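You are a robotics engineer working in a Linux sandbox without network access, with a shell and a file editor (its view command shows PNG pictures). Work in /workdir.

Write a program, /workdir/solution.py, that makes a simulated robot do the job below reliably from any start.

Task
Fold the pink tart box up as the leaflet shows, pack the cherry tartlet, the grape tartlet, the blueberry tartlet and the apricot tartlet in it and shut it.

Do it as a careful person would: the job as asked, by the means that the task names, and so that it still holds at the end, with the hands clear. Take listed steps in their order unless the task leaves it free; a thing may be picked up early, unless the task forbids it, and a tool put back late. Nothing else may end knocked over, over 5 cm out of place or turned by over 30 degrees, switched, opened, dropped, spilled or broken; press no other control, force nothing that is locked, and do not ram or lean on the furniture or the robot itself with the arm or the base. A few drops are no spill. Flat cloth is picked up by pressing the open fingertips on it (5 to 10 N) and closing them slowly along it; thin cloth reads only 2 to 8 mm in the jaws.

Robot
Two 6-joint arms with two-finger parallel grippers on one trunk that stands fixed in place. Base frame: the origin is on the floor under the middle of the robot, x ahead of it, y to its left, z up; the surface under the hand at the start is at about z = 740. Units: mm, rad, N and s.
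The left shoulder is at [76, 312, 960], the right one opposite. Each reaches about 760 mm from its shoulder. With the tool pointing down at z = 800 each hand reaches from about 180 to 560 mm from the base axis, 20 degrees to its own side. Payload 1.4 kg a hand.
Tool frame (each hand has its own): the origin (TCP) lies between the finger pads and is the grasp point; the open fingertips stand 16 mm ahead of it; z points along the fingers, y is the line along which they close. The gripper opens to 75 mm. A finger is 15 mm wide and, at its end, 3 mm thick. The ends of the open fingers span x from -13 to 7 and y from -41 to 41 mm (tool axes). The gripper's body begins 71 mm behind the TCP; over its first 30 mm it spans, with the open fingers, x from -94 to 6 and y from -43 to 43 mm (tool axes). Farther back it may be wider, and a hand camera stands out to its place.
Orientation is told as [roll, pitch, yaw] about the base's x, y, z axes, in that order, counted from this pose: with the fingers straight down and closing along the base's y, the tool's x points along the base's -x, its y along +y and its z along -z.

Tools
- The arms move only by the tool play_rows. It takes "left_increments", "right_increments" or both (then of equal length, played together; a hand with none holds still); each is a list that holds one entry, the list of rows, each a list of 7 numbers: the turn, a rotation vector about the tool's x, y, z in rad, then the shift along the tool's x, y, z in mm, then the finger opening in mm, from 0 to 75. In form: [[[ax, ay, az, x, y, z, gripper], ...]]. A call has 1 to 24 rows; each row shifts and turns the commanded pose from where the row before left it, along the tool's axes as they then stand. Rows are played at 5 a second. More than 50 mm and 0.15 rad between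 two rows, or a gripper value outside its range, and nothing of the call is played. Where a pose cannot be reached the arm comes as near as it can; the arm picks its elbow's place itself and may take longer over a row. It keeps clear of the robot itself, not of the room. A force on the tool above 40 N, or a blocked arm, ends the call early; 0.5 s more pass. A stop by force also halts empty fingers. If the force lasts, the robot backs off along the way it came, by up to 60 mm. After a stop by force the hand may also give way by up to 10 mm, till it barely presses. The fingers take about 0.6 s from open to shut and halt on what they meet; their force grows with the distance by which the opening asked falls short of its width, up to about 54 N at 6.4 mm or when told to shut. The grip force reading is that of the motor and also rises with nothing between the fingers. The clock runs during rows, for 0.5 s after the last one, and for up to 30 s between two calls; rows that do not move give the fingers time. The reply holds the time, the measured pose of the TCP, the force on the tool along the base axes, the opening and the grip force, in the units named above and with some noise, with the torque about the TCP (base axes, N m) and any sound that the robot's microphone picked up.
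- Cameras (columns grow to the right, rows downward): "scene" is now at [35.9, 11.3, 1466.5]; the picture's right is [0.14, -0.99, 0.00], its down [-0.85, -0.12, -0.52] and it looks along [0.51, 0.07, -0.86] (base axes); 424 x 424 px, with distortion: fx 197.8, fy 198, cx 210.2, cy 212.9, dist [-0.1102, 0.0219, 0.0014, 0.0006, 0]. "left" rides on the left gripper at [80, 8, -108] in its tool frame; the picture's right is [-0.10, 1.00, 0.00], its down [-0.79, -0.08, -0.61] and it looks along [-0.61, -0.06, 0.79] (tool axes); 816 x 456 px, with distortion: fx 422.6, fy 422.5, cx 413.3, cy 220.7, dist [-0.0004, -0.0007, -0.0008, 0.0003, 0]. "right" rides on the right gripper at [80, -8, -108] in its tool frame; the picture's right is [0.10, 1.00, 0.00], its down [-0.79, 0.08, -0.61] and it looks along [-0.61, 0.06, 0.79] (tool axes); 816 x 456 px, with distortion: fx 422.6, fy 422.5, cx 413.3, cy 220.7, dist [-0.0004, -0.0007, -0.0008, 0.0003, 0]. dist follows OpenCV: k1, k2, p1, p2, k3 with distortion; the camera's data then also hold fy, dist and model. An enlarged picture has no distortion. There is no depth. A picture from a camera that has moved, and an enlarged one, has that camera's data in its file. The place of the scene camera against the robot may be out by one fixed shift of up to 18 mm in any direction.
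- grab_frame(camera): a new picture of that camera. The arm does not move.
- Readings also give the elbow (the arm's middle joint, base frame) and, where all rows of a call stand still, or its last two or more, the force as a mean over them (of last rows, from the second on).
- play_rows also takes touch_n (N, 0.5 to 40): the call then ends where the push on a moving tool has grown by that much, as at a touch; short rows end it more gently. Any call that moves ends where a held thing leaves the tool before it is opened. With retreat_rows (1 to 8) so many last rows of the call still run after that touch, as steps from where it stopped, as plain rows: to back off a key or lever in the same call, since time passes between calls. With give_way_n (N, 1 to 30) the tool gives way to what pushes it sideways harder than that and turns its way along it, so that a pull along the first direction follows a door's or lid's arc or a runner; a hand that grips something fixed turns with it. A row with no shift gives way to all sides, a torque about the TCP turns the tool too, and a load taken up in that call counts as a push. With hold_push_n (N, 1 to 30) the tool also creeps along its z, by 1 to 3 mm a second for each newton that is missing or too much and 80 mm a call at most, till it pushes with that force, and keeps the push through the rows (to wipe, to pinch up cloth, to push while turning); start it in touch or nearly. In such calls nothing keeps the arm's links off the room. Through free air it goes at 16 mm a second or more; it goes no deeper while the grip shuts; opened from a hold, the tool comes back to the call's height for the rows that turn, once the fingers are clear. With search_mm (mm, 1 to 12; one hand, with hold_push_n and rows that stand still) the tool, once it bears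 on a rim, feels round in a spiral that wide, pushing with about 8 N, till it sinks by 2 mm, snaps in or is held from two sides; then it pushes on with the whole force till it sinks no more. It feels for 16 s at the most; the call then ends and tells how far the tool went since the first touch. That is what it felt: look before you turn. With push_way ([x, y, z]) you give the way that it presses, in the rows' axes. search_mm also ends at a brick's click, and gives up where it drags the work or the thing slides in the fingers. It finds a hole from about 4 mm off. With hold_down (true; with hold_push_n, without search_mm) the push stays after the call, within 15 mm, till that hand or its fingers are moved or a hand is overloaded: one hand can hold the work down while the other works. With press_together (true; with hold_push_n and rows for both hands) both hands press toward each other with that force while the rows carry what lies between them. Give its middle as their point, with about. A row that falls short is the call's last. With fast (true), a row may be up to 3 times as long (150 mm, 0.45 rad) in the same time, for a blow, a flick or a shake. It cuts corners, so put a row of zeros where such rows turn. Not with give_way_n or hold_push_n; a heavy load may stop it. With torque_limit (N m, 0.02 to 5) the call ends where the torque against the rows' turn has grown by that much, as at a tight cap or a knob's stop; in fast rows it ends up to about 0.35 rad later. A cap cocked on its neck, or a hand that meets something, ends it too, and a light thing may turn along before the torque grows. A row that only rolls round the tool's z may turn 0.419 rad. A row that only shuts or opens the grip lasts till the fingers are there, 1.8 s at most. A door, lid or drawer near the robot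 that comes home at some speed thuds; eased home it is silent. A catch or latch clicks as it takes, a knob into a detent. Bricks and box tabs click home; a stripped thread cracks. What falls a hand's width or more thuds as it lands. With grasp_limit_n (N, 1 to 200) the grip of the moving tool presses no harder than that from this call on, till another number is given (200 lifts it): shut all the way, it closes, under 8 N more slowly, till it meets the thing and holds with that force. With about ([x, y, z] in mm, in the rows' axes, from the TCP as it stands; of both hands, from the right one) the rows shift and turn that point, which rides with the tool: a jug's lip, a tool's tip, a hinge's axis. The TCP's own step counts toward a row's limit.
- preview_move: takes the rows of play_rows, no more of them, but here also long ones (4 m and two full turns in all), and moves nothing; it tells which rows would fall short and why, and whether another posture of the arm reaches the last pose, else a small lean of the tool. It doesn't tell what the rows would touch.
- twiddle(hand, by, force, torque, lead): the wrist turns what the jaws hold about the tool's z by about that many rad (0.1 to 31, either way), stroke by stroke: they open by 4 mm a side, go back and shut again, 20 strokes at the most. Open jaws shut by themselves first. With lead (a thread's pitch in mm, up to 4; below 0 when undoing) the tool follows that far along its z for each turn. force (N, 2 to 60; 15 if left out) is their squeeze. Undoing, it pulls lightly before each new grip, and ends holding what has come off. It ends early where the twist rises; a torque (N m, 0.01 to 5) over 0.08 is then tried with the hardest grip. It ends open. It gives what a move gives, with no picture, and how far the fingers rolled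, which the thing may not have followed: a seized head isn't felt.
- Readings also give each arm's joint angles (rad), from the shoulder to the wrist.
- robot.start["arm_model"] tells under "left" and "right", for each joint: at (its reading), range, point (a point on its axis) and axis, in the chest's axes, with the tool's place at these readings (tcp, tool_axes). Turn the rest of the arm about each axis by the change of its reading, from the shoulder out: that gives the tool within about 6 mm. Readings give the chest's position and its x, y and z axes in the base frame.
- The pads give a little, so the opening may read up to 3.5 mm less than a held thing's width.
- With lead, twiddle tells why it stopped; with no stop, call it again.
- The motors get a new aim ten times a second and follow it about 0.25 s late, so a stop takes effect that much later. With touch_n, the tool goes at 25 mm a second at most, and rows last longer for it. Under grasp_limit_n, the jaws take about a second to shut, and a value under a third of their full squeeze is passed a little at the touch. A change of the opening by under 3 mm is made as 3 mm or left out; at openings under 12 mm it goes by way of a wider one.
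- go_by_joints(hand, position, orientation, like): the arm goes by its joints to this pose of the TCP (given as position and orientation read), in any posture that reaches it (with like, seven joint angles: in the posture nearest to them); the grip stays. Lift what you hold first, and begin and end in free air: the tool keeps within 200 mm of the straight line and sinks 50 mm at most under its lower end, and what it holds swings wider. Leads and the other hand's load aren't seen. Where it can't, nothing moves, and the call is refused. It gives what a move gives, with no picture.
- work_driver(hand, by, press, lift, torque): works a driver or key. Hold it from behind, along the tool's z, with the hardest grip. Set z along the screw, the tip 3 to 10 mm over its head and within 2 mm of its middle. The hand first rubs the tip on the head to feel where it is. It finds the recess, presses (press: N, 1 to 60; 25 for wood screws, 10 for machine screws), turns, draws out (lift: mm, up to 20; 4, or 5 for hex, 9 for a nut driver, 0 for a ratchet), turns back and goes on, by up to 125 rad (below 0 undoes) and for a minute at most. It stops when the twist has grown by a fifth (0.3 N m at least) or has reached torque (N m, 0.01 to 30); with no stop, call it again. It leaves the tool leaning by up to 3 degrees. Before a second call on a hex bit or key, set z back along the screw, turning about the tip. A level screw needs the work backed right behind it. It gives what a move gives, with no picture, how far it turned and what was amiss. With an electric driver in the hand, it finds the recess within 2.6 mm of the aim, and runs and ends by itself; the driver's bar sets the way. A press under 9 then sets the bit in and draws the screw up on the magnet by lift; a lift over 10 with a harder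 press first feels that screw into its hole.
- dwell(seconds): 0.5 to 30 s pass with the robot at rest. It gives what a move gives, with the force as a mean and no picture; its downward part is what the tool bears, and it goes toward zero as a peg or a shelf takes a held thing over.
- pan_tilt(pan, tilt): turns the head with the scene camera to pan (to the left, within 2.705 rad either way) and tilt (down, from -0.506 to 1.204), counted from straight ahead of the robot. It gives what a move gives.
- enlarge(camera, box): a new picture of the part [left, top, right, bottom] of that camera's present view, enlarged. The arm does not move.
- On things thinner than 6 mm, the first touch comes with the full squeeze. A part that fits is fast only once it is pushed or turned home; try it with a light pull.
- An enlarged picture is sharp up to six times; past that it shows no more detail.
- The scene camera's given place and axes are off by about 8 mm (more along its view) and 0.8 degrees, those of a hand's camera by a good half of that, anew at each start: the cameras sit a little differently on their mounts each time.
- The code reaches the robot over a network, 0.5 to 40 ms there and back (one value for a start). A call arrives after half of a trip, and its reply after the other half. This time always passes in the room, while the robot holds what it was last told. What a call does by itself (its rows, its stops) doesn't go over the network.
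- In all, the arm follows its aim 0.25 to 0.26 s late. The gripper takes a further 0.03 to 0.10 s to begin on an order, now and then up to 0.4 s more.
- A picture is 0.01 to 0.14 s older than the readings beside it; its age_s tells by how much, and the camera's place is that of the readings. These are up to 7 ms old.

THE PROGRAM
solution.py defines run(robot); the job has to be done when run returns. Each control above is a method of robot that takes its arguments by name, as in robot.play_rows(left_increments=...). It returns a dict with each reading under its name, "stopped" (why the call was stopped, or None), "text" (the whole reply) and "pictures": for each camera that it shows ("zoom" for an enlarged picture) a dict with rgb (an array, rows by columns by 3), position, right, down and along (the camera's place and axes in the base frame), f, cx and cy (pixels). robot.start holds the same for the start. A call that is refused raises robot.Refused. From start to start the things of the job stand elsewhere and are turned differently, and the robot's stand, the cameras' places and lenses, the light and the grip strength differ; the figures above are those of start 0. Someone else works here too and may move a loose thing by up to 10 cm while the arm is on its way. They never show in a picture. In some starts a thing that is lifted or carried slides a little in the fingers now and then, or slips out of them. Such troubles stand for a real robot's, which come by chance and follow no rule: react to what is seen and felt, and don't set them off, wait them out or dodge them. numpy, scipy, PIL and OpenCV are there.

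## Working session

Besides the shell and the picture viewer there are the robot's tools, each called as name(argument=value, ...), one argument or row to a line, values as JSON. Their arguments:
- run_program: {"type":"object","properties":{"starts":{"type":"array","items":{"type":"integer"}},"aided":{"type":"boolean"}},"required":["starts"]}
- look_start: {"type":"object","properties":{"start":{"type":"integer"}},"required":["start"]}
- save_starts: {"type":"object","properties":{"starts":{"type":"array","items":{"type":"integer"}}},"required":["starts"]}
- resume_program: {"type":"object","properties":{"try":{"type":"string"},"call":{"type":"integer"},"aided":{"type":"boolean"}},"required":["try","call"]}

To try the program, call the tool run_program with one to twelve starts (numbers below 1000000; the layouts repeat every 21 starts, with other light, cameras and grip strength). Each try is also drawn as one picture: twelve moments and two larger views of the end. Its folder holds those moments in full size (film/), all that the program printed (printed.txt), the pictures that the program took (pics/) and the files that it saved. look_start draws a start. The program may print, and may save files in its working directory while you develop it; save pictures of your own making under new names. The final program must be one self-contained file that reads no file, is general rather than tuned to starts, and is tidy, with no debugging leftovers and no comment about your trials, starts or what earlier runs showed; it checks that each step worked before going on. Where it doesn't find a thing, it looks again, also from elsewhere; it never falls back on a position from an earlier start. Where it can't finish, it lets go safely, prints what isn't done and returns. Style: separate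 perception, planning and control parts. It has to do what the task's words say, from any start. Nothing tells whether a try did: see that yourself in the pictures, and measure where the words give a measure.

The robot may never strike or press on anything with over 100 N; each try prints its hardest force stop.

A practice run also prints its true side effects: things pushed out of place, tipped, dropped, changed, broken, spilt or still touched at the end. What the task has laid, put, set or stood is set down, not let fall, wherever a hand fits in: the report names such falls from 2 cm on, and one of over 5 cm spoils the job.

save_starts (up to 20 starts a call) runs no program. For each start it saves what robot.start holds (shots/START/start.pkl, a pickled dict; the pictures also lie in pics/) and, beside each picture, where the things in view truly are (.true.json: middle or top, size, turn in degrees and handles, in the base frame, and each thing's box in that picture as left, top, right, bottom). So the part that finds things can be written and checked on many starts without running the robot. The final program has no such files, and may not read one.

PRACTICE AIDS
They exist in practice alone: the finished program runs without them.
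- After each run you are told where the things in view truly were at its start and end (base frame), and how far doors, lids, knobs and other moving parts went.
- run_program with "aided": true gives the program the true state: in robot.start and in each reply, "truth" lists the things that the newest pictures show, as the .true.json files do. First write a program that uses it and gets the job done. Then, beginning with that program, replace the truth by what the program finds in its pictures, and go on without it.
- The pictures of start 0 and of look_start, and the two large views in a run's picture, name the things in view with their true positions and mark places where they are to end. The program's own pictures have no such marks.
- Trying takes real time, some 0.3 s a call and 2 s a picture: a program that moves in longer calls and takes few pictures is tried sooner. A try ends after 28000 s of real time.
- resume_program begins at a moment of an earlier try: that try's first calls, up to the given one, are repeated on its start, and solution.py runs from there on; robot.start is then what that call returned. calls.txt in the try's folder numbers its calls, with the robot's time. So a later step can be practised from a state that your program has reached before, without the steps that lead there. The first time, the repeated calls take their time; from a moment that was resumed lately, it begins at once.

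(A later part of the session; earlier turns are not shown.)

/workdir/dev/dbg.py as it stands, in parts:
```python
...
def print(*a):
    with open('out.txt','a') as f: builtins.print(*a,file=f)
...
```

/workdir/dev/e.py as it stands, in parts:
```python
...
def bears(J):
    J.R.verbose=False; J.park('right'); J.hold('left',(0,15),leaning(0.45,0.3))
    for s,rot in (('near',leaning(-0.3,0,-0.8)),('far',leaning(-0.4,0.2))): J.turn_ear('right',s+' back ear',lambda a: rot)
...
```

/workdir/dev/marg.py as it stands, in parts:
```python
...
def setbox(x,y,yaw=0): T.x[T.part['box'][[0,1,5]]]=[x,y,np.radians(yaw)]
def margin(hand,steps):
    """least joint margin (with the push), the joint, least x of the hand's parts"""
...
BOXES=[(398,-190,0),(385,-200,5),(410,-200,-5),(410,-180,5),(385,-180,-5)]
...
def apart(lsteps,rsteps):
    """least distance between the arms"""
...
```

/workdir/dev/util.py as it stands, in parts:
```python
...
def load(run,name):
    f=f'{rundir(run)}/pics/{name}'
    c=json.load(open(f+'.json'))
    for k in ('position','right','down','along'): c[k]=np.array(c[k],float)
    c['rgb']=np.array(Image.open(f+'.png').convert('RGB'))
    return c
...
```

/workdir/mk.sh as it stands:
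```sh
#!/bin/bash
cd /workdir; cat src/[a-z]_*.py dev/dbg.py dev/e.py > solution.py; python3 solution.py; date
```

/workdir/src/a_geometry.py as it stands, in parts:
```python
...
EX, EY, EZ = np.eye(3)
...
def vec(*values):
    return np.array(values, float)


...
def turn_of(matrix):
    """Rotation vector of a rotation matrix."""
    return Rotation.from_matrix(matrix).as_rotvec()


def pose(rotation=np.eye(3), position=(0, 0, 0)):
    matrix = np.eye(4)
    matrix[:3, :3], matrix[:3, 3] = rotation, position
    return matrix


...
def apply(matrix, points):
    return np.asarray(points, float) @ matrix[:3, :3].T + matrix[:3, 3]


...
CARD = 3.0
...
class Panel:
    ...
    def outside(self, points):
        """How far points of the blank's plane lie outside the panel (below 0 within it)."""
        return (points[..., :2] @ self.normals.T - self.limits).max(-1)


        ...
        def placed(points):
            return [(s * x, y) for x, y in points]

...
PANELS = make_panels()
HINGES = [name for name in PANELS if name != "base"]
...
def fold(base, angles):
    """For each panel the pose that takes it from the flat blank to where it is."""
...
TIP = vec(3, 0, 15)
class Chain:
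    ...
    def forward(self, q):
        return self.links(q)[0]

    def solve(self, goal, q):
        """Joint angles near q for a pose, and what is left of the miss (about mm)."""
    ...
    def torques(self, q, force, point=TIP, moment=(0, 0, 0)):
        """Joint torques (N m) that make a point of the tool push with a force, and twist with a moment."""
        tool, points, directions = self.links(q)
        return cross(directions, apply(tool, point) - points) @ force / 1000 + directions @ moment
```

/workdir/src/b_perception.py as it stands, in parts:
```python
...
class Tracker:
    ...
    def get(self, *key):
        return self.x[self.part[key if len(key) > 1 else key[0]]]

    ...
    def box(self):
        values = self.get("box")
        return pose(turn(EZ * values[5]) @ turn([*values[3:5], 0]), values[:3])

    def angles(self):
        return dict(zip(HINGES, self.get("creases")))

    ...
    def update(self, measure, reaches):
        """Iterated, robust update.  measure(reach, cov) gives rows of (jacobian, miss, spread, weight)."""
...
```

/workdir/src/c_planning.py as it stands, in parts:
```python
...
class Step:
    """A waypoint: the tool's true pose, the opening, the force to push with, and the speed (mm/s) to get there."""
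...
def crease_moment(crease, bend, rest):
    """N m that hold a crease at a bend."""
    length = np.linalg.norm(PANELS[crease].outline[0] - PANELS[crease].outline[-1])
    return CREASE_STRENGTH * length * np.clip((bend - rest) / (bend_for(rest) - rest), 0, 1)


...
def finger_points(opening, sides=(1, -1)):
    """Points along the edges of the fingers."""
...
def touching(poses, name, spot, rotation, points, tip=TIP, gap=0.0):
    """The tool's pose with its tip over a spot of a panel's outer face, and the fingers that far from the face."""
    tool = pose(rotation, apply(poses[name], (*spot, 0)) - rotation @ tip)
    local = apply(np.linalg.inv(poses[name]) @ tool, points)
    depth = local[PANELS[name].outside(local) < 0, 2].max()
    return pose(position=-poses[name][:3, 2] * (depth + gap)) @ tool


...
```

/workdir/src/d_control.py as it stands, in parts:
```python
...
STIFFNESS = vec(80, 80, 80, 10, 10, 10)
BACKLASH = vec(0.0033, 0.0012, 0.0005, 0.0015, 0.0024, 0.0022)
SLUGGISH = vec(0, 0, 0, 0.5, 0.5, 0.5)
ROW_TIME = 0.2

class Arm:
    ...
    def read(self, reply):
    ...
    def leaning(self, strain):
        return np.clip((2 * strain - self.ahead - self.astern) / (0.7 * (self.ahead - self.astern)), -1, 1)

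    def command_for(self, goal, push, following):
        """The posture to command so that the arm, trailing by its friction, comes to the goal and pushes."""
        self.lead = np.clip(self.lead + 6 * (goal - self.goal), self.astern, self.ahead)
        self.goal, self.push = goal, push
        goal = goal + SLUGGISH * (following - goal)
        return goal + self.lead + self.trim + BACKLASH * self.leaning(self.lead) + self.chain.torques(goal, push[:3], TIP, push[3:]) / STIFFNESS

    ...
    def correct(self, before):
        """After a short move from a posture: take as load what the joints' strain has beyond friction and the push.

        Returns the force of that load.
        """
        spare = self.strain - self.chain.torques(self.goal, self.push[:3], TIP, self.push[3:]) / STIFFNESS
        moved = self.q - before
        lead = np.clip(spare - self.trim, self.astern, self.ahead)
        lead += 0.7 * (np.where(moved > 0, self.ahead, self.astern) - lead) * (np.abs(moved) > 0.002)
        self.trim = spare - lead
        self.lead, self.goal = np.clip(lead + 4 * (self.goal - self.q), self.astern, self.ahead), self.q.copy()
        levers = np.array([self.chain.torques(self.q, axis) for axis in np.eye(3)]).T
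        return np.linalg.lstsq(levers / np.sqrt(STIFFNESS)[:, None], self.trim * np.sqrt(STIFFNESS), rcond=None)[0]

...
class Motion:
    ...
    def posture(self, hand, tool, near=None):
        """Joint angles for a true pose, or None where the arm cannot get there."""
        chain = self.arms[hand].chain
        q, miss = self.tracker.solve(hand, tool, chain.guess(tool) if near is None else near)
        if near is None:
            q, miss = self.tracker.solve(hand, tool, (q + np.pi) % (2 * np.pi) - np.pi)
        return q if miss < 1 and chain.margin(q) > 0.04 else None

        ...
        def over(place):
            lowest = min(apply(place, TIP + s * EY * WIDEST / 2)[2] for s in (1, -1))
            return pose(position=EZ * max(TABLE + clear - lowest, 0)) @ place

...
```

```bash
cd /workdir && python3 - <<'EOF'
p='src/d_control.py'; s=open(p).read()
s=s.replace('''    def command_for(self''','''    def strain_for(self, q, push):
        """By how much the joints must be strained to push, kept below what the robot takes for a blocked arm."""
        strain = self.chain.torques(q, push[:3], TIP, push[3:]) / STIFFNESS
        return strain * MOST_STRAIN / max(np.abs(strain).max(), MOST_STRAIN)

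    def command_for(self''')
s=s.replace("self.chain.torques(goal, push[:3], TIP, push[3:]) / STIFFNESS","self.strain_for(goal, push)")
s=s.replace("self.chain.torques(self.goal, self.push[:3], TIP, self.push[3:]) / STIFFNESS","self.strain_for(self.goal, self.push)")
s=s.replace("ROW_TIME = 0.2","MOST_STRAIN = 0.18\nROW_TIME = 0.2")
open(p,'w').write(s)
EOF
sed -i "s/J.hold('left',(0,15),leaning(0.45,0.3))/J.hold('left',(0,12),leaning(0.48,0.2))/" dev/e.py; ./mk.sh
```

```text
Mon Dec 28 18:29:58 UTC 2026
```

resume_program(
  try="050_start12",
  call=291,
  aided=true,
)

```text
start 12: the program ran to its end; ended at 485 s after 4 calls; force stops 0; side effects: tart box is still touched; picture: runs/051_start12/film.png
truly, at the start (base frame, mm): pink tart box middle [510.0, -142.0, 742.0], turned 180.0 degrees; cherry tartlet middle [628.0, 162.0, 762.0], turned 96.0 degrees; pink tart box inside top [510.0, -143.0, 743.0], turned 180.0 degrees; grape tartlet middle [619.0, 248.0, 762.0], turned 119.0 degrees; blueberry tartlet middle [528.0, 151.0, 762.0], turned 142.0 degrees; apricot tartlet middle [519.0, 237.0, 762.0], turned 165.0 degrees; pink tart box right side middle [404.0, -141.0, 742.0], turned to -0.0 degrees (shut 90.0, open 0.0); pink tart box right front ear middle [404.0, -29.0, 741.0], turned to 0.0 degrees (shut 90.0, open 0.0); pink tart box right back ear middle [404.0, -252.0, 742.0], turned to -0.0 degrees (shut 90.0, open 0.0); pink tart box front wall middle [510.0, -30.0, 741.0], turned to 0.0 degrees (shut 90.0, open 0.0); pink tart box wall top middle [510.0, -2.0, 741.0], turned to -0.0 degrees (shut 90.0, open 0.0); pink tart box inner wall middle [510.0, 25.0, 741.0], turned to -0.0 degrees (shut 90.0, open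 0.0); pink tart box back wall middle [510.0, -253.0, 742.0], turned to -0.0 degrees (shut 90.0, open 0.0); pink tart box right lid wing middle [414.0, -362.0, 741.0], turned to 0.0 degrees (shut 90.0, open 0.0); pink tart box left side middle [616.0, -142.0, 742.0], turned to -0.0 degrees (shut 90.0, open 0.0); pink tart box left front ear middle [616.0, -29.0, 741.0], turned to 0.0 degrees (shut 90.0, open 0.0)
truly, at the end (base frame, mm): pink tart box middle [399.0, -195.0, 741.0], turned -177.0 degrees; cherry tartlet middle [628.0, 162.0, 762.0], turned 96.0 degrees; pink tart box inside top [399.0, -197.0, 743.0], turned -177.0 degrees; grape tartlet middle [619.0, 248.0, 762.0], turned 119.0 degrees; blueberry tartlet middle [528.0, 151.0, 762.0], turned 142.0 degrees; apricot tartlet middle [519.0, 237.0, 762.0], turned 165.0 degrees; pink tart box inner wall middle [396.0, -116.0, 766.0], turned to 87.6 degrees (shut 90.0, open 0.0); pink tart box front wall middle [395.0, -109.0, 766.0], turned to 89.4 degrees (shut 90.0, open 0.0); pink tart box wall top middle [396.0, -112.0, 790.0], turned to 91.6 degrees (shut 90.0, open 0.0); pink tart box right side middle [318.0, -199.0, 766.0], turned to 90.0 degrees (shut 90.0, open 0.0); pink tart box left side middle [480.0, -192.0, 766.0], turned to 90.4 degrees (shut 90.0, open 0.0); pink tart box back wall middle [404.0, -306.0, 741.0], turned to 0.0 degrees (shut 90.0, open 0.0); pink tart box right back ear middle [315.0, -309.0, 766.0], turned to -17.1 degrees (shut 90.0, open 0.0); pink tart box left back ear middle [492.0, -301.0, 766.0], turned to -13.8 degrees (shut 90.0, open 0.0); pink tart box right lid wing middle [313.0, -420.0, 742.0], turned to 0.0 degrees (shut 90.0, open 0.0); pink tart box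 lid middle [409.0, -412.0, 741.0], turned to -0.0 degrees (shut 90.0, open 0.0)
truly, parts that move: pink tart box right side turns from 90 (shut) to 0 (open) degrees: -0 at the start, -0 to 90 on the way, 90 at the end; pink tart box right front ear turns from 90 (shut) to 0 (open) degrees: 0 at the start, 0 to 0 on the way, 0 at the end; pink tart box right back ear turns from 90 (shut) to 0 (open) degrees: -0 at the start, -17.1 to -0 on the way, -17.1 at the end; pink tart box front wall turns from 90 (shut) to 0 (open) degrees: 0 at the start, 0 to 90.5 on the way, 89.4 at the end; pink tart box wall top turns from 90 (shut) to 0 (open) degrees: -0 at the start, -0 to 91.6 on the way, 91.6 at the end; pink tart box inner wall turns from 90 (shut) to 0 (open) degrees: -0 at the start, -0 to 101.3 on the way, 87.6 at the end; pink tart box back wall turns from 90 (shut) to 0 (open) degrees: -0 at the start, -0 to -0 on the way, 0 at the end; pink tart box right lid wing turns from 90 (shut) to 0 (open) degrees: 0 at the start, 0 to 0 on the way, 0 at the end
```

```bash
cd /workdir; cut -c1-150 runs/051_start12/out.txt | grep -v turn_ear | head -80
```

```text
resumed /workdir/runs/050_start12/cp291.pkl
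#292 travel r[-184 -187 198][-187 -261 199] e[-0 2 3] F[3 -0 1] g75/0 | (399,-195,2)y3 NS=90 FS=90 NBE=-17 FBE=-14 rim=92 inner=88 
#294 travel l[-4 11 16] e[-4 -1 0] F[-0 0 2] g0/42 | front=89 
FAILED a move was cut short (stopped in row 6 (left hand): the arm was blocked (hand on something outside); the commanded pose is now the measured one
END 295 485.0 (399,-195,1)y3 NS=90 FS=90 NBE=-17 FBE=-14 front=89 rim=92 inner=88 
```

```bash
cd /workdir && cat > tmp/t.py <<'EOF'
exec(open('/workdir/dev/marg.py').read())
setbox(399,-195,3)
ch=M.arms['left'].chain
for place,r,f in (((0,15),(0.45,0.3),20),((0,12),(0.48,0.2),20),((0,60),(0.55,0.2),20),((0,168),(0.5,0),20)):
    t=J.placed((*place,3),leaning(*r)); q=M.posture('left',t); d=ch.torques(q,-f*EZ)/STIFFNESS
    a,b=ch.forward(q),ch.forward(q+d)
    print(place,r,d,b[:3,3]-a[:3,3],np.linalg.norm(b[:3,3]-a[:3,3]),np.linalg.norm(turn_of(a[:3,:3].T@b[:3,:3])))
import glob
for f in sorted(glob.glob('/workdir/runs/*/log.pkl')):
    L=pickle.load(open(f,'rb'))
    for i,(n,k,r) in enumerate(L):
        if r.get('stopped') and 'blocked' in r['stopped']: print(f[14:26],i,r['stopped'][:90],[len(k[a][0]) for a in k if 'incr' in a])
EOF
python3 tmp/t.py
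```

```text
(0, 15) (0.45, 0.3) [ 0.    0.14  0.08  0.22  0.07 -0.04] [ -65.7   100.89 -106.63] 160.82573158890247 0.45077424621077605
(0, 12) (0.48, 0.2) [ 0.    0.14  0.08  0.2   0.11 -0.04] [ -59.3    96.64 -107.49] 156.2358038324098 0.43173496404120454
(0, 60) (0.55, 0.2) [ 0.    0.13  0.08  0.21  0.12 -0.05] [-63.81  93.   -98.15] 149.51575693313268 0.4313607341001324
(0, 168) (0.5, 0) [ 0.    0.11  0.06  0.07  0.19 -0.05] [-37.46  58.99 -69.96] 98.87924334829285 0.29351943877422454Traceback (most recent call last):
  File "/workdir/tmp/t.py", line 11, in <module>
    for i,(n,k,r) in enumerate(L):
          ^^^^^^^
ValueError: too many values to unpack (expected 3)
```

```bash
cd /workdir && cat > dev/blk.py <<'EOF'
import sys,pickle,numpy as np,runpy,glob,re
from scipy.spatial.transform import Rotation as Ro
np.set_printoptions(precision=2,suppress=True,linewidth=200)
G=runpy.run_path('src/a_geometry.py'); D=np.diag([-1.,1,-1])
def P(p,o):
    T=np.eye(4); T[:3,:3]=Ro.from_euler('xyz',o).as_matrix()@D; T[:3,3]=p; return T
st=pickle.load(open('shots/12/start.pkl','rb')); C={h:G['Chain'](st,h) for h in ('left','right')}
rows=[]
for d in sorted(glob.glob('runs/*')):
    if int(d[5:8])<int(sys.argv[1]): continue
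    try: L=pickle.load(open(f'{d}/log.pkl','rb'))
    except Exception: continue
    cmd={}; m=re.search(r'resumed (\S+)',open(d+'/out.txt').read())
    if m:
        s=pickle.load(open(m.group(1),'rb')); cmd={h:C[h].forward(s['arms'][h]['command']) for h in C}
    for i,(n,k,e) in enumerate(L):
        if n=='go_by_joints': cmd[k['hand']]=P(k['position'],k['orientation'])
        if n=='play_rows':
            for h in ('left','right'):
                if k.get(h+'_increments'):
                    hit=re.search(r'row (\d+)',e['stopped'] or ''); 
                    for r in k[h+'_increments'][0][:int(hit.group(1)) if hit else 99]:
                        T=np.eye(4); T[:3,:3]=Ro.from_rotvec(r[:3]).as_matrix(); T[:3,3]=r[3:6]; cmd[h]=cmd[h]@T
                    q=np.delete(e[h+'_joint angles'],2); qc=C[h].solve(cmd[h],q)[0]; M=P(e[h+'_position'],e[h+'_orientation'])
                    dist=np.linalg.norm(M[:3,3]-cmd[h][:3,3]); ang=np.linalg.norm(Ro.from_matrix(M[:3,:3].T@cmd[h][:3,:3]).as_rotvec())
                    rows.append((dist,d[5:8],i+1,h[0],len(k[h+'_increments'][0]),round(dist),round(ang,2),np.round(qc-q,2),(e['stopped'] or '')[8:60]))
            if e['stopped']: cmd={h:P(e[h+'_position'],e[h+'_orientation']) for h in C}
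rows.sort(key=lambda r:-r[0])
for r in rows[:14]: print(*r[1:])
print()
for r in sorted(rows,key=lambda r:-np.abs(r[7]).max())[:10]: print(*r[1:])
print()
for r in rows[14:]:
    if 'blocked' in r[-1]: print(*r[1:])
EOF
python3 dev/blk.py 20
```

```text
050 16 l 6 177 0.48 [-0.    0.18  0.08  0.22  0.09 -0.03] in row 6 (left hand): the arm was blocked (hand on s
021 54 r 2 166 0.53 [ 0.    0.15  0.09  0.28  0.17 -0.09] 
021 53 r 2 164 0.52 [ 0.    0.15  0.09  0.27  0.17 -0.09] 
021 52 r 2 163 0.52 [ 0.    0.15  0.09  0.27  0.16 -0.08] 
021 50 r 7 161 0.51 [-0.    0.15  0.09  0.26  0.15 -0.06] 
023 20 r 8 161 0.51 [ 0.01  0.14  0.09  0.27 -0.14  0.06] in row 8 (right hand): the arm was blocked (hand on 
021 54 r 2 161 0.52 [-0.    0.15  0.08  0.26  0.19 -0.1 ] 
021 53 r 2 159 0.5 [-0.    0.15  0.08  0.25  0.19 -0.1 ] 
021 52 r 2 157 0.49 [-0.    0.15  0.08  0.24  0.18 -0.08] 
051 4 l 6 156 0.41 [ 0.    0.16  0.07  0.17  0.1  -0.03] in row 6 (left hand): the arm was blocked (hand on s
021 50 r 7 153 0.47 [-0.01  0.14  0.09  0.21  0.17 -0.07] 
023 20 r 8 150 0.47 [ 0.01  0.12  0.1   0.24 -0.12  0.06] in row 8 (right hand): the arm was blocked (hand on 
046 3 l 6 149 0.41 [ 0.    0.15  0.08  0.16  0.14 -0.04] 
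023 20 r 8 138 0.42 [ 0.01  0.11  0.09  0.21 -0.1   0.05] 

031 132 l 24 95 0.02 [-0.08  0.25 -0.52  0.3  -0.05 -0.1 ] 
028 69 r 12 123 0.57 [-0.05  0.12 -0.09  0.49 -0.25  0.05] in row 3 (right hand): the force on the tool passed 
029 112 r 9 65 0.1 [ 0.05 -0.05  0.37 -0.41  0.02  0.07] in row 4 (right hand): the force on the tool passed 
030 122 l 24 91 0.04 [-0.09  0.24 -0.4   0.12 -0.07 -0.1 ] 
027 66 r 2 100 0.35 [ 0.01  0.06 -0.04 -0.37 -0.05 -0.06] 
027 67 r 3 80 0.29 [ 0.01  0.04  0.   -0.33 -0.06 -0.05] 
027 66 r 2 85 0.26 [ 0.    0.09 -0.02 -0.32 -0.04 -0.05] 
023 53 r 8 81 0.24 [-0.    0.1   0.02 -0.32 -0.02 -0.07] 
027 65 r 2 87 0.3 [ 0.02  0.06 -0.04 -0.31 -0.07 -0.05] 
021 69 r 2 82 0.24 [ 0.    0.08  0.01 -0.31 -0.09 -0.05] 

022 46 r 1 130 0.42 [ 0.01  0.1   0.07  0.24 -0.12  0.06] in row 1 (right hand): the arm was blocked (hand on 
034 87 r 9 127 0.42 [ 0.02  0.09  0.07  0.26 -0.11  0.06] in row 9 (right hand): the arm was blocked (hand on 
031 78 r 7 115 0.36 [ 0.01  0.08  0.07  0.21 -0.06  0.05] in row 7 (right hand): the arm was blocked (hand on 
031 85 r 7 115 0.38 [ 0.01  0.08  0.05  0.25 -0.06  0.04] in row 7 (right hand): the arm was blocked (hand on 
029 82 r 6 112 0.36 [ 0.01  0.07  0.07  0.22 -0.07  0.04] in row 6 (right hand): the arm was blocked (hand on 
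029 89 r 6 111 0.35 [ 0.01  0.08  0.06  0.21 -0.07  0.05] in row 6 (right hand): the arm was blocked (hand on 
034 81 r 9 109 0.36 [ 0.02  0.06  0.06  0.23 -0.09  0.05] in row 9 (right hand): the arm was blocked (hand on 
```

```bash
cd /workdir && python3 - <<'EOF'
p='src/d_control.py'; s=open(p).read()
s=s.replace("MOST_STRAIN = 0.18","MOST_STRAIN = vec(0.11, 0.11, 0.11, 0.2, 0.2, 0.2)")
s=s.replace("return strain * MOST_STRAIN / max(np.abs(strain).max(), MOST_STRAIN)","return strain / max(np.abs(strain / MOST_STRAIN).max(), 1)")
open(p,'w').write(s)
EOF
./mk.sh
```

```text
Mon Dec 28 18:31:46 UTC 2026
```

resume_program(
  try="050_start12",
  call=291,
  aided=true,
)

```text
start 12: the program ran to its end; ended at 758 s after 155 calls; force stops 0; side effects: tart box is still touched; picture: runs/052_start12/film.png
truly, at the start (base frame, mm): pink tart box middle [510.0, -142.0, 742.0], turned 180.0 degrees; cherry tartlet middle [628.0, 162.0, 762.0], turned 96.0 degrees; pink tart box inside top [510.0, -143.0, 743.0], turned 180.0 degrees; grape tartlet middle [619.0, 248.0, 762.0], turned 119.0 degrees; blueberry tartlet middle [528.0, 151.0, 762.0], turned 142.0 degrees; apricot tartlet middle [519.0, 237.0, 762.0], turned 165.0 degrees; pink tart box right side middle [404.0, -141.0, 742.0], turned to -0.0 degrees (shut 90.0, open 0.0); pink tart box right front ear middle [404.0, -29.0, 741.0], turned to 0.0 degrees (shut 90.0, open 0.0); pink tart box right back ear middle [404.0, -252.0, 742.0], turned to -0.0 degrees (shut 90.0, open 0.0); pink tart box front wall middle [510.0, -30.0, 741.0], turned to 0.0 degrees (shut 90.0, open 0.0); pink tart box wall top middle [510.0, -2.0, 741.0], turned to -0.0 degrees (shut 90.0, open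 0.0); pink tart box inner wall middle [510.0, 25.0, 741.0], turned to -0.0 degrees (shut 90.0, open 0.0); pink tart box back wall middle [510.0, -253.0, 742.0], turned to -0.0 degrees (shut 90.0, open 0.0); pink tart box right lid wing middle [414.0, -362.0, 741.0], turned to 0.0 degrees (shut 90.0, open 0.0); pink tart box left side middle [616.0, -142.0, 742.0], turned to -0.0 degrees (shut 90.0, open 0.0); pink tart box left front ear middle [616.0, -29.0, 741.0], turned to 0.0 degrees (shut 90.0, open 0.0)
truly, at the end (base frame, mm): pink tart box middle [385.0, -194.0, 741.0], turned 171.0 degrees; cherry tartlet middle [628.0, 162.0, 762.0], turned 96.0 degrees; pink tart box inside top [385.0, -196.0, 743.0], turned 171.0 degrees; grape tartlet middle [619.0, 248.0, 762.0], turned 119.0 degrees; blueberry tartlet middle [528.0, 151.0, 762.0], turned 142.0 degrees; apricot tartlet middle [519.0, 237.0, 762.0], turned 165.0 degrees; pink tart box front wall middle [399.0, -109.0, 766.0], turned to 89.4 degrees (shut 90.0, open 0.0); pink tart box left lid wing middle [424.0, -424.0, 760.0], turned to 95.0 degrees (shut 90.0, open 0.0); pink tart box wall top middle [399.0, -112.0, 790.0], turned to 91.5 degrees (shut 90.0, open 0.0); pink tart box left side middle [466.0, -208.0, 766.0], turned to 90.3 degrees (shut 90.0, open 0.0); pink tart box right side middle [305.0, -181.0, 766.0], turned to 90.0 degrees (shut 90.0, open 0.0); pink tart box left back ear middle [425.0, -286.0, 766.0], turned to 89.3 degrees (shut 90.0, open 0.0); pink tart box right back ear middle [318.0, -270.0, 766.0], turned to 85.3 degrees (shut 90.0, open 0.0); pink tart box back wall middle [367.0, -304.0, 741.0], turned to -0.0 degrees (shut 90.0, open 0.0); pink tart box lid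 middle [350.0, -409.0, 741.0], turned to -0.0 degrees (shut 90.0, open 0.0); pink tart box lid flap middle [336.0, -492.0, 761.0], turned to 80.5 degrees (shut 90.0, open 0.0)
truly, parts that move: pink tart box right side turns from 90 (shut) to 0 (open) degrees: -0 at the start, -0 to 90 on the way, 90 at the end; pink tart box right front ear turns from 90 (shut) to 0 (open) degrees: 0 at the start, 0 to 0 on the way, 0 at the end; pink tart box right back ear turns from 90 (shut) to 0 (open) degrees: -0 at the start, -17.1 to 151.1 on the way, 85.3 at the end; pink tart box front wall turns from 90 (shut) to 0 (open) degrees: 0 at the start, 0 to 89.4 on the way, 89.4 at the end; pink tart box wall top turns from 90 (shut) to 0 (open) degrees: -0 at the start, -0 to 91.6 on the way, 91.5 at the end; pink tart box inner wall turns from 90 (shut) to 0 (open) degrees: -0 at the start, -0 to 87.6 on the way, 87.6 at the end; pink tart box back wall turns from 90 (shut) to 0 (open) degrees: -0 at the start, -0 to -0 on the way, -0 at the end; pink tart box right lid wing turns from 90 (shut) to 0 (open) degrees: 0 at the start, 0 to 162.7 on the way, 94.7 at the end
```

```bash
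cd /workdir; cut -c1-150 runs/052_start12/out.txt | grep -v turn_ear | head -80
```

```text
resumed /workdir/runs/050_start12/cp291.pkl
#292 travel r[-184 -187 197][-187 -262 198] e[-0 1 3] F[4 -1 1] g75/0 | (399,-195,2)y3 NS=90 FS=90 NBE=-17 FBE=-14 front=89 rim=92 inner=88 
  look#297 r 0.51 61 err(5,-2,-1) 
  look#313 r 0.54 61 err(5,-3,-1) NBE=86/86 score
  look#315 r 0.84 70 err(5,-3,-1) 
  look#331 r 0.81 55 err(5,-3,-1) FBE=90/90 score
== CP 331 t=527 bears | (399,-195,1)y3 NS=90 FS=90 FFE=90 NBE=86 FBE=90 front=89 rim=92 inner=88 
  look#333 r 0.42 28 err(4,-3,-1) 
#336 prise r[4 -301 5][3 -330 28] e[4 -1 -3] F[-0 -1 20] g37/21 | flap=43 
#337 leave r[3 -309 72][2 -384 73] e[2 -9 2] F[-5 3 1] g75/0 | flap=16 
  look#339 r 0.72 50 err(6,-4,-1) flap=16/16 score
#341 lift r[3 -280 5][2 -314 37] e[3 -8 1] F[1 -2 17] g46/5 | flap=70 
#342 leave r[4 -280 72][3 -354 74] e[3 -6 3] F[-5 2 -0] g75/0 | flap=36 
  look#344 r 0.71 49 err(5,-4,-1) flap=36/36 score
#346 lift r[1 -268 4][1 -302 35] e[1 -8 5] F[1 -2 21] g46/0 | flap=94 
#347 leave r[4 -274 71][3 -348 73] e[4 -6 2] F[-6 3 0] g75/0 | flap=47 
  look#349 r 0.72 48 err(2,-4,-1) flap=47/47 score
#351 lift r[1 -259 5][1 -280 22] e[1 2 -0] F[0 1 20] g27/0 | flap=133 
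#352 leave r[4 -269 72][3 -344 73] e[4 -7 3] F[-5 3 1] g75/0 | flap=65 
  look#354 r 0.66 45 err(2,-5,-1) flap=65/65 score
#356 flatten r[1 -254 4][2 -276 7] e[2 -3 0] F[-2 1 20] g22/0 | flap=171 
#358 flatten r[5 -259 73][5 -334 74] e[5 -6 3] F[-5 3 1] g75/0 | flap=100 
  look#360 r 0.40 36 err(2,-2,-1) flap=100/100 score
== CP 360 t=585 flap | (399,-196,1)y3 NS=90 FS=90 NBE=86 FBE=90 front=89 rim=92 flap=100 
  look#362 r 0.65 46 err(2,-3,-1) 
#365 prise r[-70 -234 7][-106 -232 34] e[0 -3 -1] F[-8 2 16] g45/0 | (399,-196,1)y2 flap=95 NW=17 
#366 leave r[-69 -231 72][-144 -230 72] e[0 -1 2] F[3 -1 -0] g75/0 | flap=80 
  look#368 r 0.93 63 err(0,-4,0) NW=17/17 score
#370 lift r[-50 -232 5][-93 -231 39] e[-2 -1 3] F[-6 1 18] g54/0 | flap=80 NW=68 
#371 leave r[-50 -230 71][-125 -230 71] e[1 -0 1] F[3 -1 -0] g75/0 | flap=80 NW=31 
  look#373 r 0.81 55 err(1,-4,0) NW=31/31 score
#375 lift r[-51 -236 6][-89 -234 38] e[-10 -5 7] F[-7 2 17] g50/2 | flap=77 NW=78 
#376 leave r[-48 -230 72][-123 -230 72] e[-0 0 2] F[3 -1 0] g75/0 | (399,-197,1)y2 flap=80 NW=37 
  look#378 r 0.84 59 err(2,-3,0) NW=37/37 score
#380 lift r[-59 -235 9][-90 -235 37] e[-19 -5 9] F[-4 0 16] g41/5 | (399,-197,1)y3 flap=77 NW=79 
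#381 leave r[-46 -231 72][-121 -231 72] e[-0 -1 2] F[2 -1 0] g75/0 | flap=80 NW=42 
  look#383 r 0.83 57 err(1,-4,-0) NW=41/42 score
#385 lift r[-42 -236 5][-74 -235 31] e[-5 -6 5] F[-7 1 17] g41/0 | flap=77 NW=108 
#386 leave r[-43 -230 71][-118 -230 71] e[0 -0 1] F[3 -1 -2] g75/0 | flap=80 NW=54 
  look#388 r 0.77 53 err(2,-3,-1) NW=54/54 score
#390 flatten r[-38 -234 5][-58 -234 10] e[-6 -4 1] F[2 -2 17] g20/0 | (399,-197,1)y2 NW=163 
#392 flatten r[-33 -231 72][-108 -230 72] e[2 -1 2] F[4 -1 -1] g75/0 | NW=95 
  look#394 r 0.70 43 err(3,-3,0) NW=95/95 score
  look#396 r 0.76 55 err(4,-5,0) 
#400 press_again l[-2 11 7] e[0 0 0] F[-1 2 3] g0/42 | FW=16 
far wing: a move was cut short (stopped in row 4 (left hand): the arm was blocked (hand on something outside); the commanded pose is now the measured 
  look#404 r 0.72 52 err(2,-5,-0) FW=16/16 score
#406 lift r[47 -231 5][87 -228 36] e[-1 0 1] F[1 1 18] g50/0 | flap=80 FW=26 
#407 leave r[63 -232 71][137 -232 74] e[11 -2 2] F[-6 2 0] g75/0 | (400,-198,1)y3 flap=80 
  look#409 r 0.71 51 err(2,-5,-0) FW=26/26 score
#411 lift r[48 -232 4][85 -230 35] e[5 -1 3] F[4 3 15] g48/0 | (398,-198,2)y1 flap=77 FW=64 
#412 leave r[59 -232 72][134 -231 75] e[10 -1 3] F[-6 1 1] g75/0 | (398,-198,1)y1 flap=80 FW=33 
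  look#414 r 0.66 45 err(3,-4,-0) FW=32/33 score
#416 lift r[50 -235 3][83 -233 33] e[8 -4 3] F[2 3 20] g45/0 | (397,-198,2)y0 flap=74 FW=75 
#417 leave r[57 -232 71][132 -232 74] e[10 -2 3] F[-5 2 0] g75/0 | (395,-198,1)y-1 flap=80 FW=36 
  look#419 r 0.61 41 err(3,-5,-0) FW=36/36 score
#421 lift r[46 -235 3][81 -233 34] e[8 -4 4] F[1 3 21] g47/0 | (394,-198,2)y-2 flap=70 FW=78 
#422 leave r[56 -229 70][131 -229 73] e[10 1 1] F[-5 0 1] g75/0 | (393,-198,1)y-3 flap=80 FW=38 
  look#424 r 0.74 50 err(2,-4,-0) FW=38/38 score
#426 lift r[49 -233 4][80 -231 32] e[10 -2 4] F[2 2 17] g42/3 | flap=72 FW=87 
#427 leave r[54 -232 71][129 -232 74] e[9 -2 2] F[-4 2 1] g75/0 | (392,-197,1)y-4 flap=80 FW=42 
  look#429 r 0.73 51 err(4,-5,-1) FW=41/42 score
#431 lift r[55 -236 11][77 -233 32] e[0 0 0] F[1 -2 -1] g30/1 | (389,-196,2)y-8 flap=76 FW=84 
far wing: a move was cut short (stopped in row 9 (right hand): the arm was blocked; the commanded pose is now the measured one)
#432 get_clear r[49 -238 87][86 -235 121] e[2 -2 3] F[0 -1 -2] g50/0 | (388,-196,2)y-8 flap=80 FW=51 
  look#435 r 0.80 48 err(3,-6,-0) FW=51/51 score
#437 lift r[34 -232 3][60 -230 25] e[-1 -1 0] F[-2 3 24] g35/0 | flap=74 FW=121 
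#438 leave r[48 -232 70][122 -233 73] e[9 -3 1] F[-4 2 0] g75/0 | (386,-194,2)y-9 flap=80 FW=61 
  look#440 r 0.77 51 err(4,-5,-0) FW=61/61 score
#442 flatten r[33 -229 4][56 -230 9] e[3 1 0] F[-3 -1 21] g24/0 | FW=162 
#444 flatten r[39 -230 69][114 -231 72] e[7 -1 1] F[-4 1 1] g75/0 | (385,-194,1)y-9 FW=95 
  look#446 r 0.70 31 err(2,-5,-1) FW=95/95 score
== CP 446 t=758 wings | (385,-194,1)y-9 NS=90 FS=90 NBE=85 FBE=89 front=89 rim=92 flap=80 FW=95 
END 446 758.0 (385,-194,1)y-9 NS=90 FS=90 NBE=85 FBE=89 front=89 rim=92 flap=80 FW=95 
```

```bash
cd /workdir && python3 - <<'EOF'
s=open('dev/blk.py').read()
s=s[:s.index('rows=[]')]+'''rows=[]
for d in sorted(glob.glob('runs/*')):
    if int(d[5:8])<int(sys.argv[1]): continue
    try: L=pickle.load(open(f'{d}/log.pkl','rb'))
    except Exception: continue
    cmd={}; m=re.search(r'resumed (\\S+)',open(d+'/out.txt').read()); prev=None
    if m:
        s=pickle.load(open(m.group(1),'rb')); cmd={h:C[h].forward(s['arms'][h]['command']) for h in C}
    def lag(h,e,c):
        q=np.delete(e[h+'_joint angles'],2); qc=C[h].solve(c,q)[0]; M=P(e[h+'_position'],e[h+'_orientation'])
        return np.r_[np.linalg.norm(M[:3,3]-c[:3,3]),np.linalg.norm(Ro.from_matrix(M[:3,:3].T@c[:3,:3]).as_rotvec()),qc-q]
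    for i,(n,k,e) in enumerate(L):
        if n=='go_by_joints': cmd[k['hand']]=P(k['position'],k['orientation'])
        if n=='play_rows':
            for h in ('left','right'):
                if k.get(h+'_increments') and prev:
                    hit=re.search(r'row (\\d+)',e['stopped'] or ''); a=lag(h,prev,cmd[h])
                    for r in k[h+'_increments'][0][:int(hit.group(1)) if hit else 99]:
                        T=np.eye(4); T[:3,:3]=Ro.from_rotvec(r[:3]).as_matrix(); T[:3,3]=r[3:6]; cmd[h]=cmd[h]@T
                    b=lag(h,e,cmd[h])
                    rows.append((d[5:8],i+1,h[0],len(k[h+'_increments'][0]),a,b,(e['stopped'] or '')[8:18],'blocked' in (e['stopped'] or ''),np.round(e['clock']-prev['clock'],1)))
            if e['stopped']: cmd={h:P(e[h+'_position'],e[h+'_orientation']) for h in C}
        if 'left_position' in e: prev=e
def show(r): print(*r[:4],r[8],r[4][:2],r[5][:2],r[5][2:],r[6])
ok=[r for r in rows if not r[6] and r[3]>=5]
for j in (0,1,5):
    for r in sorted(ok,key=lambda r:-min(abs(r[4][j]),abs(r[5][j])))[:5]: show(r)
    print()
for r in rows:
    if r[7]: show(r)
'''
open('dev/blk.py','w').write(s)
EOF
python3 dev/blk.py 20
```

```text
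048 83 l 5 1.8 [657.4   0.6] [638.73   0.69] [ 0.32  0.64 -1.6   0.14  0.13  0.52] 
048 30 l 5 1.7 [598.56   0.57] [630.77   0.57] [ 0.12  0.71 -1.6   0.33  0.    0.27] 
048 77 l 6 1.9 [597.41   0.59] [634.29   0.6 ] [ 0.46  0.71 -1.6  -0.02  0.15  0.78] 
048 54 l 13 3.2 [603.24   0.56] [592.6    0.57] [ 0.27  0.36 -0.8  -0.04  0.07  0.44] 
048 56 l 5 1.7 [592.6    0.57] [621.03   0.57] [ 0.27  0.3  -0.8   0.09  0.05  0.41] 

052 73 r 7 1.9 [371.96   1.67] [374.2    1.67] [ 1.21  0.7  -0.96  0.37  0.2  -0.44] 
052 43 r 12 3.1 [590.     1.66] [591.57   1.66] [ 1.28  0.76 -1.06  0.37  0.09 -0.38] 
052 44 r 7 2.1 [591.57   1.66] [593.01   1.66] [ 1.28  0.75 -1.05  0.38  0.08 -0.37] 
052 98 r 12 3.1 [409.58   1.66] [407.26   1.67] [ 1.22  0.74 -1.02  0.32  0.22 -0.42] 
052 25 r 5 1.7 [542.65   1.67] [536.76   1.65] [ 1.22  0.72 -1.04  0.61  0.05 -0.47] 

047 61 r 7 1.9 [132.53   1.58] [133.38   1.58] [ 0.08 -0.21  1.09 -1.26  0.13 -1.48] 
047 55 r 7 2.3 [133.46   1.58] [133.64   1.58] [ 0.08 -0.21  1.08 -1.25  0.13 -1.49] 
033 6 r 13 3.3 [214.63   1.58] [103.41   1.58] [ 0.27  0.57 -1.34  1.14  0.23 -1.35] 
032 6 r 13 3.3 [214.99   1.59] [102.89   1.58] [ 0.27  0.55 -1.31  1.13  0.24 -1.35] 
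047 6 r 7 2.0 [234.46   1.58] [234.03   1.58] [ 0.25  0.94 -1.95  1.    0.13 -1.33] 

022 46 r 1 1.8 [119.97   0.38] [130.01   0.42] [ 0.01  0.1   0.07  0.24 -0.12  0.06] in row 1 (
023 20 r 8 3.1 [90.43  0.16] [160.97   0.51] [ 0.01  0.14  0.09  0.27 -0.14  0.06] in row 8 (
023 20 r 8 2.6 [87.29  0.13] [149.7    0.47] [ 0.01  0.12  0.1   0.24 -0.12  0.06] in row 8 (
029 82 r 6 2.2 [49.98  0.08] [111.55   0.36] [ 0.01  0.07  0.07  0.22 -0.07  0.04] in row 6 (
029 89 r 6 2.2 [54.63  0.08] [110.97   0.35] [ 0.01  0.08  0.06  0.21 -0.07  0.05] in row 6 (
031 78 r 7 2.4 [56.93  0.1 ] [115.45   0.36] [ 0.01  0.08  0.07  0.21 -0.06  0.05] in row 7 (
031 85 r 7 2.4 [56.83  0.1 ] [115.04   0.38] [ 0.01  0.08  0.05  0.25 -0.06  0.04] in row 7 (
034 81 r 9 4.4 [61.36  0.1 ] [109.34   0.36] [ 0.02  0.06  0.06  0.23 -0.09  0.05] in row 9 (
034 87 r 9 4.1 [63.07  0.13] [126.69   0.42] [ 0.02  0.09  0.07  0.26 -0.11  0.06] in row 9 (
050 16 l 6 2.2 [588.4    0.29] [507.98   0.42] [ 0.13  0.53 -0.8   0.46  0.24  0.09] in row 6 (
051 4 l 6 2.2 [12.45  0.02] [156.02   0.41] [ 0.    0.16  0.07  0.17  0.1  -0.03] in row 6 (
052 108 r 7 2.6 [583.2    1.65] [509.38   1.66] [ 1.18  0.69 -0.97  0.79  0.05 -0.5 ] in row 7 (
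052 109 l 4 1.8 [0. 0.] [133.47   0.37] [ 0.    0.13  0.05  0.17  0.13 -0.05] in row 4 (
052 140 r 9 3.1 [53.73  0.09] [113.62   0.39] [-0.02  0.09  0.06  0.23  0.09 -0.02] in row 9 (
```

```bash
cd /workdir && sed -i "s/if k.get(h+'_increments') and prev:/if k.get(h+'_increments'):\n                    prev=prev or e/" dev/blk.py && python3 dev/blk.py 20 | grep -v "^02[2-9].*in row\|^03.*in row"
```

```text
023 20 r 8 2.1 [79.7   0.12] [137.66   0.42] [ 0.01  0.11  0.09  0.21 -0.1   0.05] 
023 36 r 8 2.7 [78.11  0.13] [125.1    0.38] [-0.    0.11  0.08  0.17  0.11 -0.06] 
021 50 r 7 2.0 [72.4   0.09] [152.64   0.47] [-0.01  0.14  0.09  0.21  0.17 -0.07] 
021 50 r 7 2.5 [72.25  0.11] [161.3    0.51] [-0.    0.15  0.09  0.26  0.15 -0.06] 
023 61 r 8 2.8 [70.68  0.08] [98.8   0.27] [-0.01  0.11  0.07  0.04  0.18 -0.07] 

029 19 r 7 1.9 [65.16  0.23] [59.24  0.21] [ 0.    0.05  0.04  0.1   0.08 -0.02] 
023 53 r 8 2.7 [64.05  0.21] [81.24  0.24] [-0.    0.1   0.02 -0.32 -0.02 -0.07] 
021 65 r 7 2.0 [60.9  0.2] [77.89  0.2 ] [ 0.    0.09 -0.   -0.28 -0.07 -0.05] 
034 30 r 7 1.9 [64.1   0.21] [58.64  0.2 ] [ 0.    0.05  0.05  0.09  0.07 -0.02] 
030 29 r 7 2.1 [64.82  0.22] [58.38  0.2 ] [ 0.    0.05  0.05  0.08  0.08 -0.01] 

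021 50 r 7 2.0 [72.4   0.09] [152.64   0.47] [-0.01  0.14  0.09  0.21  0.17 -0.07] 
026 165 r 7 2.0 [51.46  0.19] [24.8   0.14] [-0.03  0.03 -0.03  0.14 -0.05 -0.02] 
028 76 r 6 1.8 [39.92  0.05] [74.65  0.24] [ 0.01  0.06  0.03  0.15 -0.05  0.04] 
028 46 r 6 1.9 [39.16  0.06] [92.06  0.3 ] [-0.    0.1   0.04  0.15  0.1  -0.03] 
030 97 r 7 2.2 [47.12  0.02] [45.3   0.02] [ 0.01  0.08  0.03 -0.11  0.02  0.01] 

050 16 l 6 2.2 [12.82  0.02] [177.38   0.48] [-0.    0.18  0.08  0.22  0.09 -0.03] in row 6 (
051 4 l 6 2.2 [12.45  0.02] [156.02   0.41] [ 0.    0.16  0.07  0.17  0.1  -0.03] in row 6 (
052 108 r 7 2.6 [56.51  0.08] [109.56   0.34] [-0.01  0.08  0.07  0.19  0.08 -0.03] in row 7 (
052 109 l 4 1.8 [0. 0.] [133.47   0.37] [ 0.    0.13  0.05  0.17  0.13 -0.05] in row 4 (
052 140 r 9 3.1 [53.73  0.09] [113.62   0.39] [-0.02  0.09  0.06  0.23  0.09 -0.02] in row 9 (
```

```bash
cd /workdir && python3 - <<'EOF'
p='src/d_control.py'; s=open(p).read()
s=s.replace("MOST_STRAIN = vec(0.11, 0.11, 0.11, 0.2, 0.2, 0.2)","MOST_LAG, MOST_LAG_TURN = 88.0, 0.28")
i=s.index("    def strain_for"); j=s.index("    def command_for")
s=s[:i]+'''    def strain_for(self, q, push, trim=0.0):
        """By how much the joints must be strained to push, kept below what the robot takes for a blocked arm."""
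        strain = self.chain.torques(q, push[:3], TIP, push[3:]) / STIFFNESS + trim
        lag = np.linalg.inv(self.chain.forward(q)) @ self.chain.forward(q + strain)
        return strain / max(np.linalg.norm(lag[:3, 3]) / MOST_LAG, np.linalg.norm(turn_of(lag[:3, :3])) / MOST_LAG_TURN, 1)

'''+s[j:]
s=s.replace("return goal + self.lead + self.trim + BACKLASH * self.leaning(self.lead) + self.strain_for(goal, push)","return goal + self.lead + BACKLASH * self.leaning(self.lead) + self.strain_for(goal, push, self.trim)")
open(p,'w').write(s)
p='src/c_planning.py'; s=open(p).read()
s+='''

def plan_carry(box, angles, back, lid):
    """Steps of a hand that holds the far wing by its corner, which turns in the jaws, and swings the lid up."""
    steps = []
    for share in np.linspace(0, 1, 15):
        state = {**angles, "back": angles["back"] + share * (back - angles["back"]), "lid": angles["lid"] + share * (lid - angles["lid"])}
        wing = fold(box, state)["far wing"]
        lean = np.interp(state["back"] + state["lid"], (0.5, 1.9), (0, 0.4))
        rotation = box[:3, :3] @ leaning(lean, 0.1, np.pi / 2)
        steps.append(Step(pose(rotation, apply(wing, (77 + 26, -258, CARD / 2)) - rotation @ (TIP - 9 * EZ)), speed=70))
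    return steps


def plan_shut(box, angles, lever=62.0):
    """Steps in which the shut fingers push the back wall up by the lid, and the lid down."""
    stages = np.array([(angles["back"], angles["lid"]), (1.58, max(angles["lid"], 0.6)), (1.58, 1.58)])
    steps = []
    for back, lid in np.array([np.interp(np.r_[np.arange(0, 1, 0.1), np.arange(1, 2.01, 0.125)], range(3), column) for column in stages.T]).T:
        poses = fold(box, {**angles, "back": back, "lid": lid})
        rotation = box[:3, :3] @ leaning(-np.interp(back + lid, (0.7, 1.6, 2.6), (1.25, 0.8, 0.3)))
        force = crease_moment("lid", lid, angles["lid"]) * 1000 / lever
        steps.append(Step(touching(poses, "lid", (0, -135.5 - lever), rotation, finger_points(0)), 0, force * poses["lid"][:3, 2], 70))
    return steps
'''
open(p,'w').write(s)
EOF
./mk.sh; cat > tmp/t.py <<'EOF'
exec(open('/workdir/dev/marg.py').read())
A=dict.fromkeys(HINGES,0.); A.update({'far wing':1.66,'flap':1.75})
over('right',lambda: plan_carry(T.box(),A,1.57,0.25),'carry')
setbox(*BOXES[0]); print(apart([Step(J.placed((0,12,3),leaning(0.48,0.2)),0)],plan_carry(T.box(),A,1.57,0.25)[-6:]))
for b in (0.6,0.8,1.0):
    A['back']=b; A['lid']=0.05
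    over('right',lambda: plan_shut(T.box(),A),'shut')
setbox(*BOXES[0])
for s in plan_shut(T.box(),A): print(apply(np.linalg.inv(T.box())@s.tool,TIP),s.push[:3], margin('right',[s]))
EOF
python3 tmp/t.py
```

```text
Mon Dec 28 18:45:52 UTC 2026
carry 0.24j5x411 0.15j5x390 0.24j3x400 0.21j5x415 0.26j3x375
(-56, 5, 0)
shut -0.43j3x296 far -0.33j3x283 far -0.15j3x258
shut -0.25j3x296 -0.42j3x289 -0.16j3x285 -0.49j3x314 -0.01j3x260
shut -0.05j3x296 -0.20j3x289 0.03j3x287 -0.22j3x314 0.16j3x262
[   0.   -146.75   94.84] [0. 0. 0.] -0.05j3x297
[   0.   -138.16   99.8 ] [0.   0.46 0.2 ] 0.04j3x297
[   0.   -129.13  103.91] [0.   0.95 0.29] 0.12j3x297
[   0.   -119.74  107.1 ] [0.   1.46 0.27] 0.20j3x297
[   0.   -110.1   109.36] [0.   1.98 0.14] 0.27j3x297
[   0.   -100.31  110.65] [ 0.    2.48 -0.11] 0.34j3x296
[  0.   -90.46 110.98] [ 0.    2.94 -0.47] 0.40j3x296
[  0.   -80.67 110.33] [ 0.   2.9 -0.8] 0.46j3x296
[  0.   -71.02 108.73] [ 0.    2.79 -1.12] 0.52j3x296
[  0.   -61.63 106.19] [ 0.    2.64 -1.43] 0.56j3x297
[  0.   -52.59 102.75] [ 0.    2.47 -1.72] 0.60j3x297
[  0.   -46.36  98.19] [ 0.    2.24 -2.01] 0.63j3x297
[  0.   -40.75  92.89] [ 0.    1.98 -2.27] 0.66j3x297
[  0.   -35.84  86.93] [ 0.    1.68 -2.49] 0.68j3x297
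[  0.   -31.67  80.34] [ 0.    1.37 -2.68] 0.70j3x297
[  0.   -28.34  73.22] [ 0.    1.03 -2.83] 0.73j3x297
[  0.   -26.01  66.05] [ 0.    0.68 -2.93] 0.75j3x297
[  0.   -24.58  58.86] [ 0.    0.31 -2.99] 0.78j3x296
[  0.   -24.02  51.55] [ 0.   -0.06 -3.01] 0.80j3x296
```

```bash
cd /workdir && cat >> dev/marg.py <<'EOF'
def hand_cloud(opening):
    P=[]
    for z in np.arange(-62,15.1,2.):
        b=np.interp(z,(-62,-35,0,12.3,15),(-60,-42.2,-19.3,-8.7,-7)); t=np.interp(z,(-62,-10,15),(27,6.4,2.2))
        P+=[(x,s*(opening/2+y),z) for s in (1,-1) for x in np.linspace(b,6.5,int((6.5-b)/3)+2) for y in (0,t)]
    P+=[(x,y,z) for x in np.arange(-94,6.1,4) for y in np.linspace(-43,43,22) for z in (-71,-86,-101) if z==-71 or x in(-94,6) or abs(y)==43]
    return np.array(P)
def clear(tool,opening,angles,skip=('base',)):
    """least distance from the hand to each panel, smallest first"""
    poses=fold(T.box(),angles); W=apply(tool,hand_cloud(opening)); out=[]
    for n in PANELS:
        if n in skip: continue
        L=apply(np.linalg.inv(poses[n]),W); do=PANELS[n].outside(L); dz=np.abs(L[:,2]-1.5)-1.5
        out.append((round(float(np.where((do>0)&(dz>0),np.hypot(do,dz),np.maximum(do,dz)).min()),1),n))
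    return min(out)
TRAY=dict.fromkeys(HINGES,1.571); TRAY.update(back=0.,lid=0.,flap=1.75)
EOF
cat > tmp/t.py <<'EOF'
exec(open('/workdir/dev/marg.py').read())
A=dict(TRAY)
for place,r in (((-10,15),(0.45,0.45,0)),((-10,20),(0.4,0.6,0)),((-10,20),(0.5,0.5,-0.8)),((0,20),(0.5,0.5,0.8)),((-10,25),(0.4,0.7,0.4)),((0,25),(0.3,0.8,0))):
    setbox(*BOXES[0]); t=J.placed((*place,3),leaning(*r))
    print(place,r,clear(t,0,A),apart([Step(t,0)],plan_carry(T.box(),A,1.57,0.25)[-5::2]),end=' ')
    over('left',lambda:[Step(J.placed((*place,3),leaning(*r)),0,-12*EZ),Step(J.placed((*place,80),leaning(*r)),0)])
setbox(*BOXES[0])
for k,s in enumerate(plan_carry(T.box(),A,1.57,0.25)):
    if k%2==0: print(k,clear(s.tool,3,{**A,'back':1.57*k/14,'lid':.25*k/14},('far wing',)),end=' ')
print()
for f,sw in ((-0.9,0),(-0.9,0.3),(-1.1,0.3),(-1.1,0.5),(-1.25,0.5)):
    over('right',lambda:[Step(J.placed(p,leaning(f,sw)),0) for p in ((0,-200,60),(0,-150,70),(0,-90,110))],str((f,sw)))
EOF
python3 tmp/t.py
```

```text
(-10, 15) (0.45, 0.45, 0) (0.9, 'rim') (-7, 5, 0)  1.00j1x209 0.94j5x193 0.94j1x226 1.00j5x216 1.05j1x202
(-10, 20) (0.4, 0.6, 0) (-1.4, 'front') (22, 5, 0)  1.03j1x195 0.93j5x181 0.99j1x211 0.98j5x203 1.09j1x187
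(-10, 20) (0.5, 0.5, -0.8) (8.2, 'inner') (17, 5, 0)  1.00j1x224 0.99j1x205 0.95j1x245 1.00j1x227 1.06j1x221
(0, 20) (0.5, 0.5, 0.8) (-1.5, 'front') (12, 5, 0)  0.27j5x234 0.15j5x220 0.36j5x247 0.20j5x243 0.35j5x223
(-10, 25) (0.4, 0.7, 0.4) (-1.5, 'near front ear') (35, 0, 0)  0.65j5x191 0.53j5x179 0.75j5x204 0.59j5x200 0.74j5x181
(0, 25) (0.3, 0.8, 0) (-1.2, 'inner') (49, 5, 0)  0.99j4x192 0.91j4x179 0.97j1x206 0.94j4x201 1.05j4x183
0 (16.2, 'lid') 2 (15.5, 'lid') 4 (15.5, 'lid') 6 (11.3, 'flap') 8 (5.3, 'flap') 10 (-0.6, 'flap') 12 (-1.2, 'flap') 14 (-0.9, 'flap') 
(-0.9, 0) 0.03j3x297 -0.13j3x301 0.11j3x283 -0.15j3x326 0.24j3x258
(-0.9, 0.3) 0.49j3x263 0.32j3x265 0.58j3x252 0.38j3x290 0.61j4x227
(-1.1, 0.3) 0.21j3x263 0.01j3x266 0.32j3x251 0.07j3x291 0.41j4x226
(-1.1, 0.5) 0.38j4x246 0.35j3x247 0.37j4x236 0.38j4x272 0.37j4x211
(-1.25, 0.5) 0.25j4x246 0.06j3x248 0.25j4x236 0.20j3x273 0.25j4x211
```

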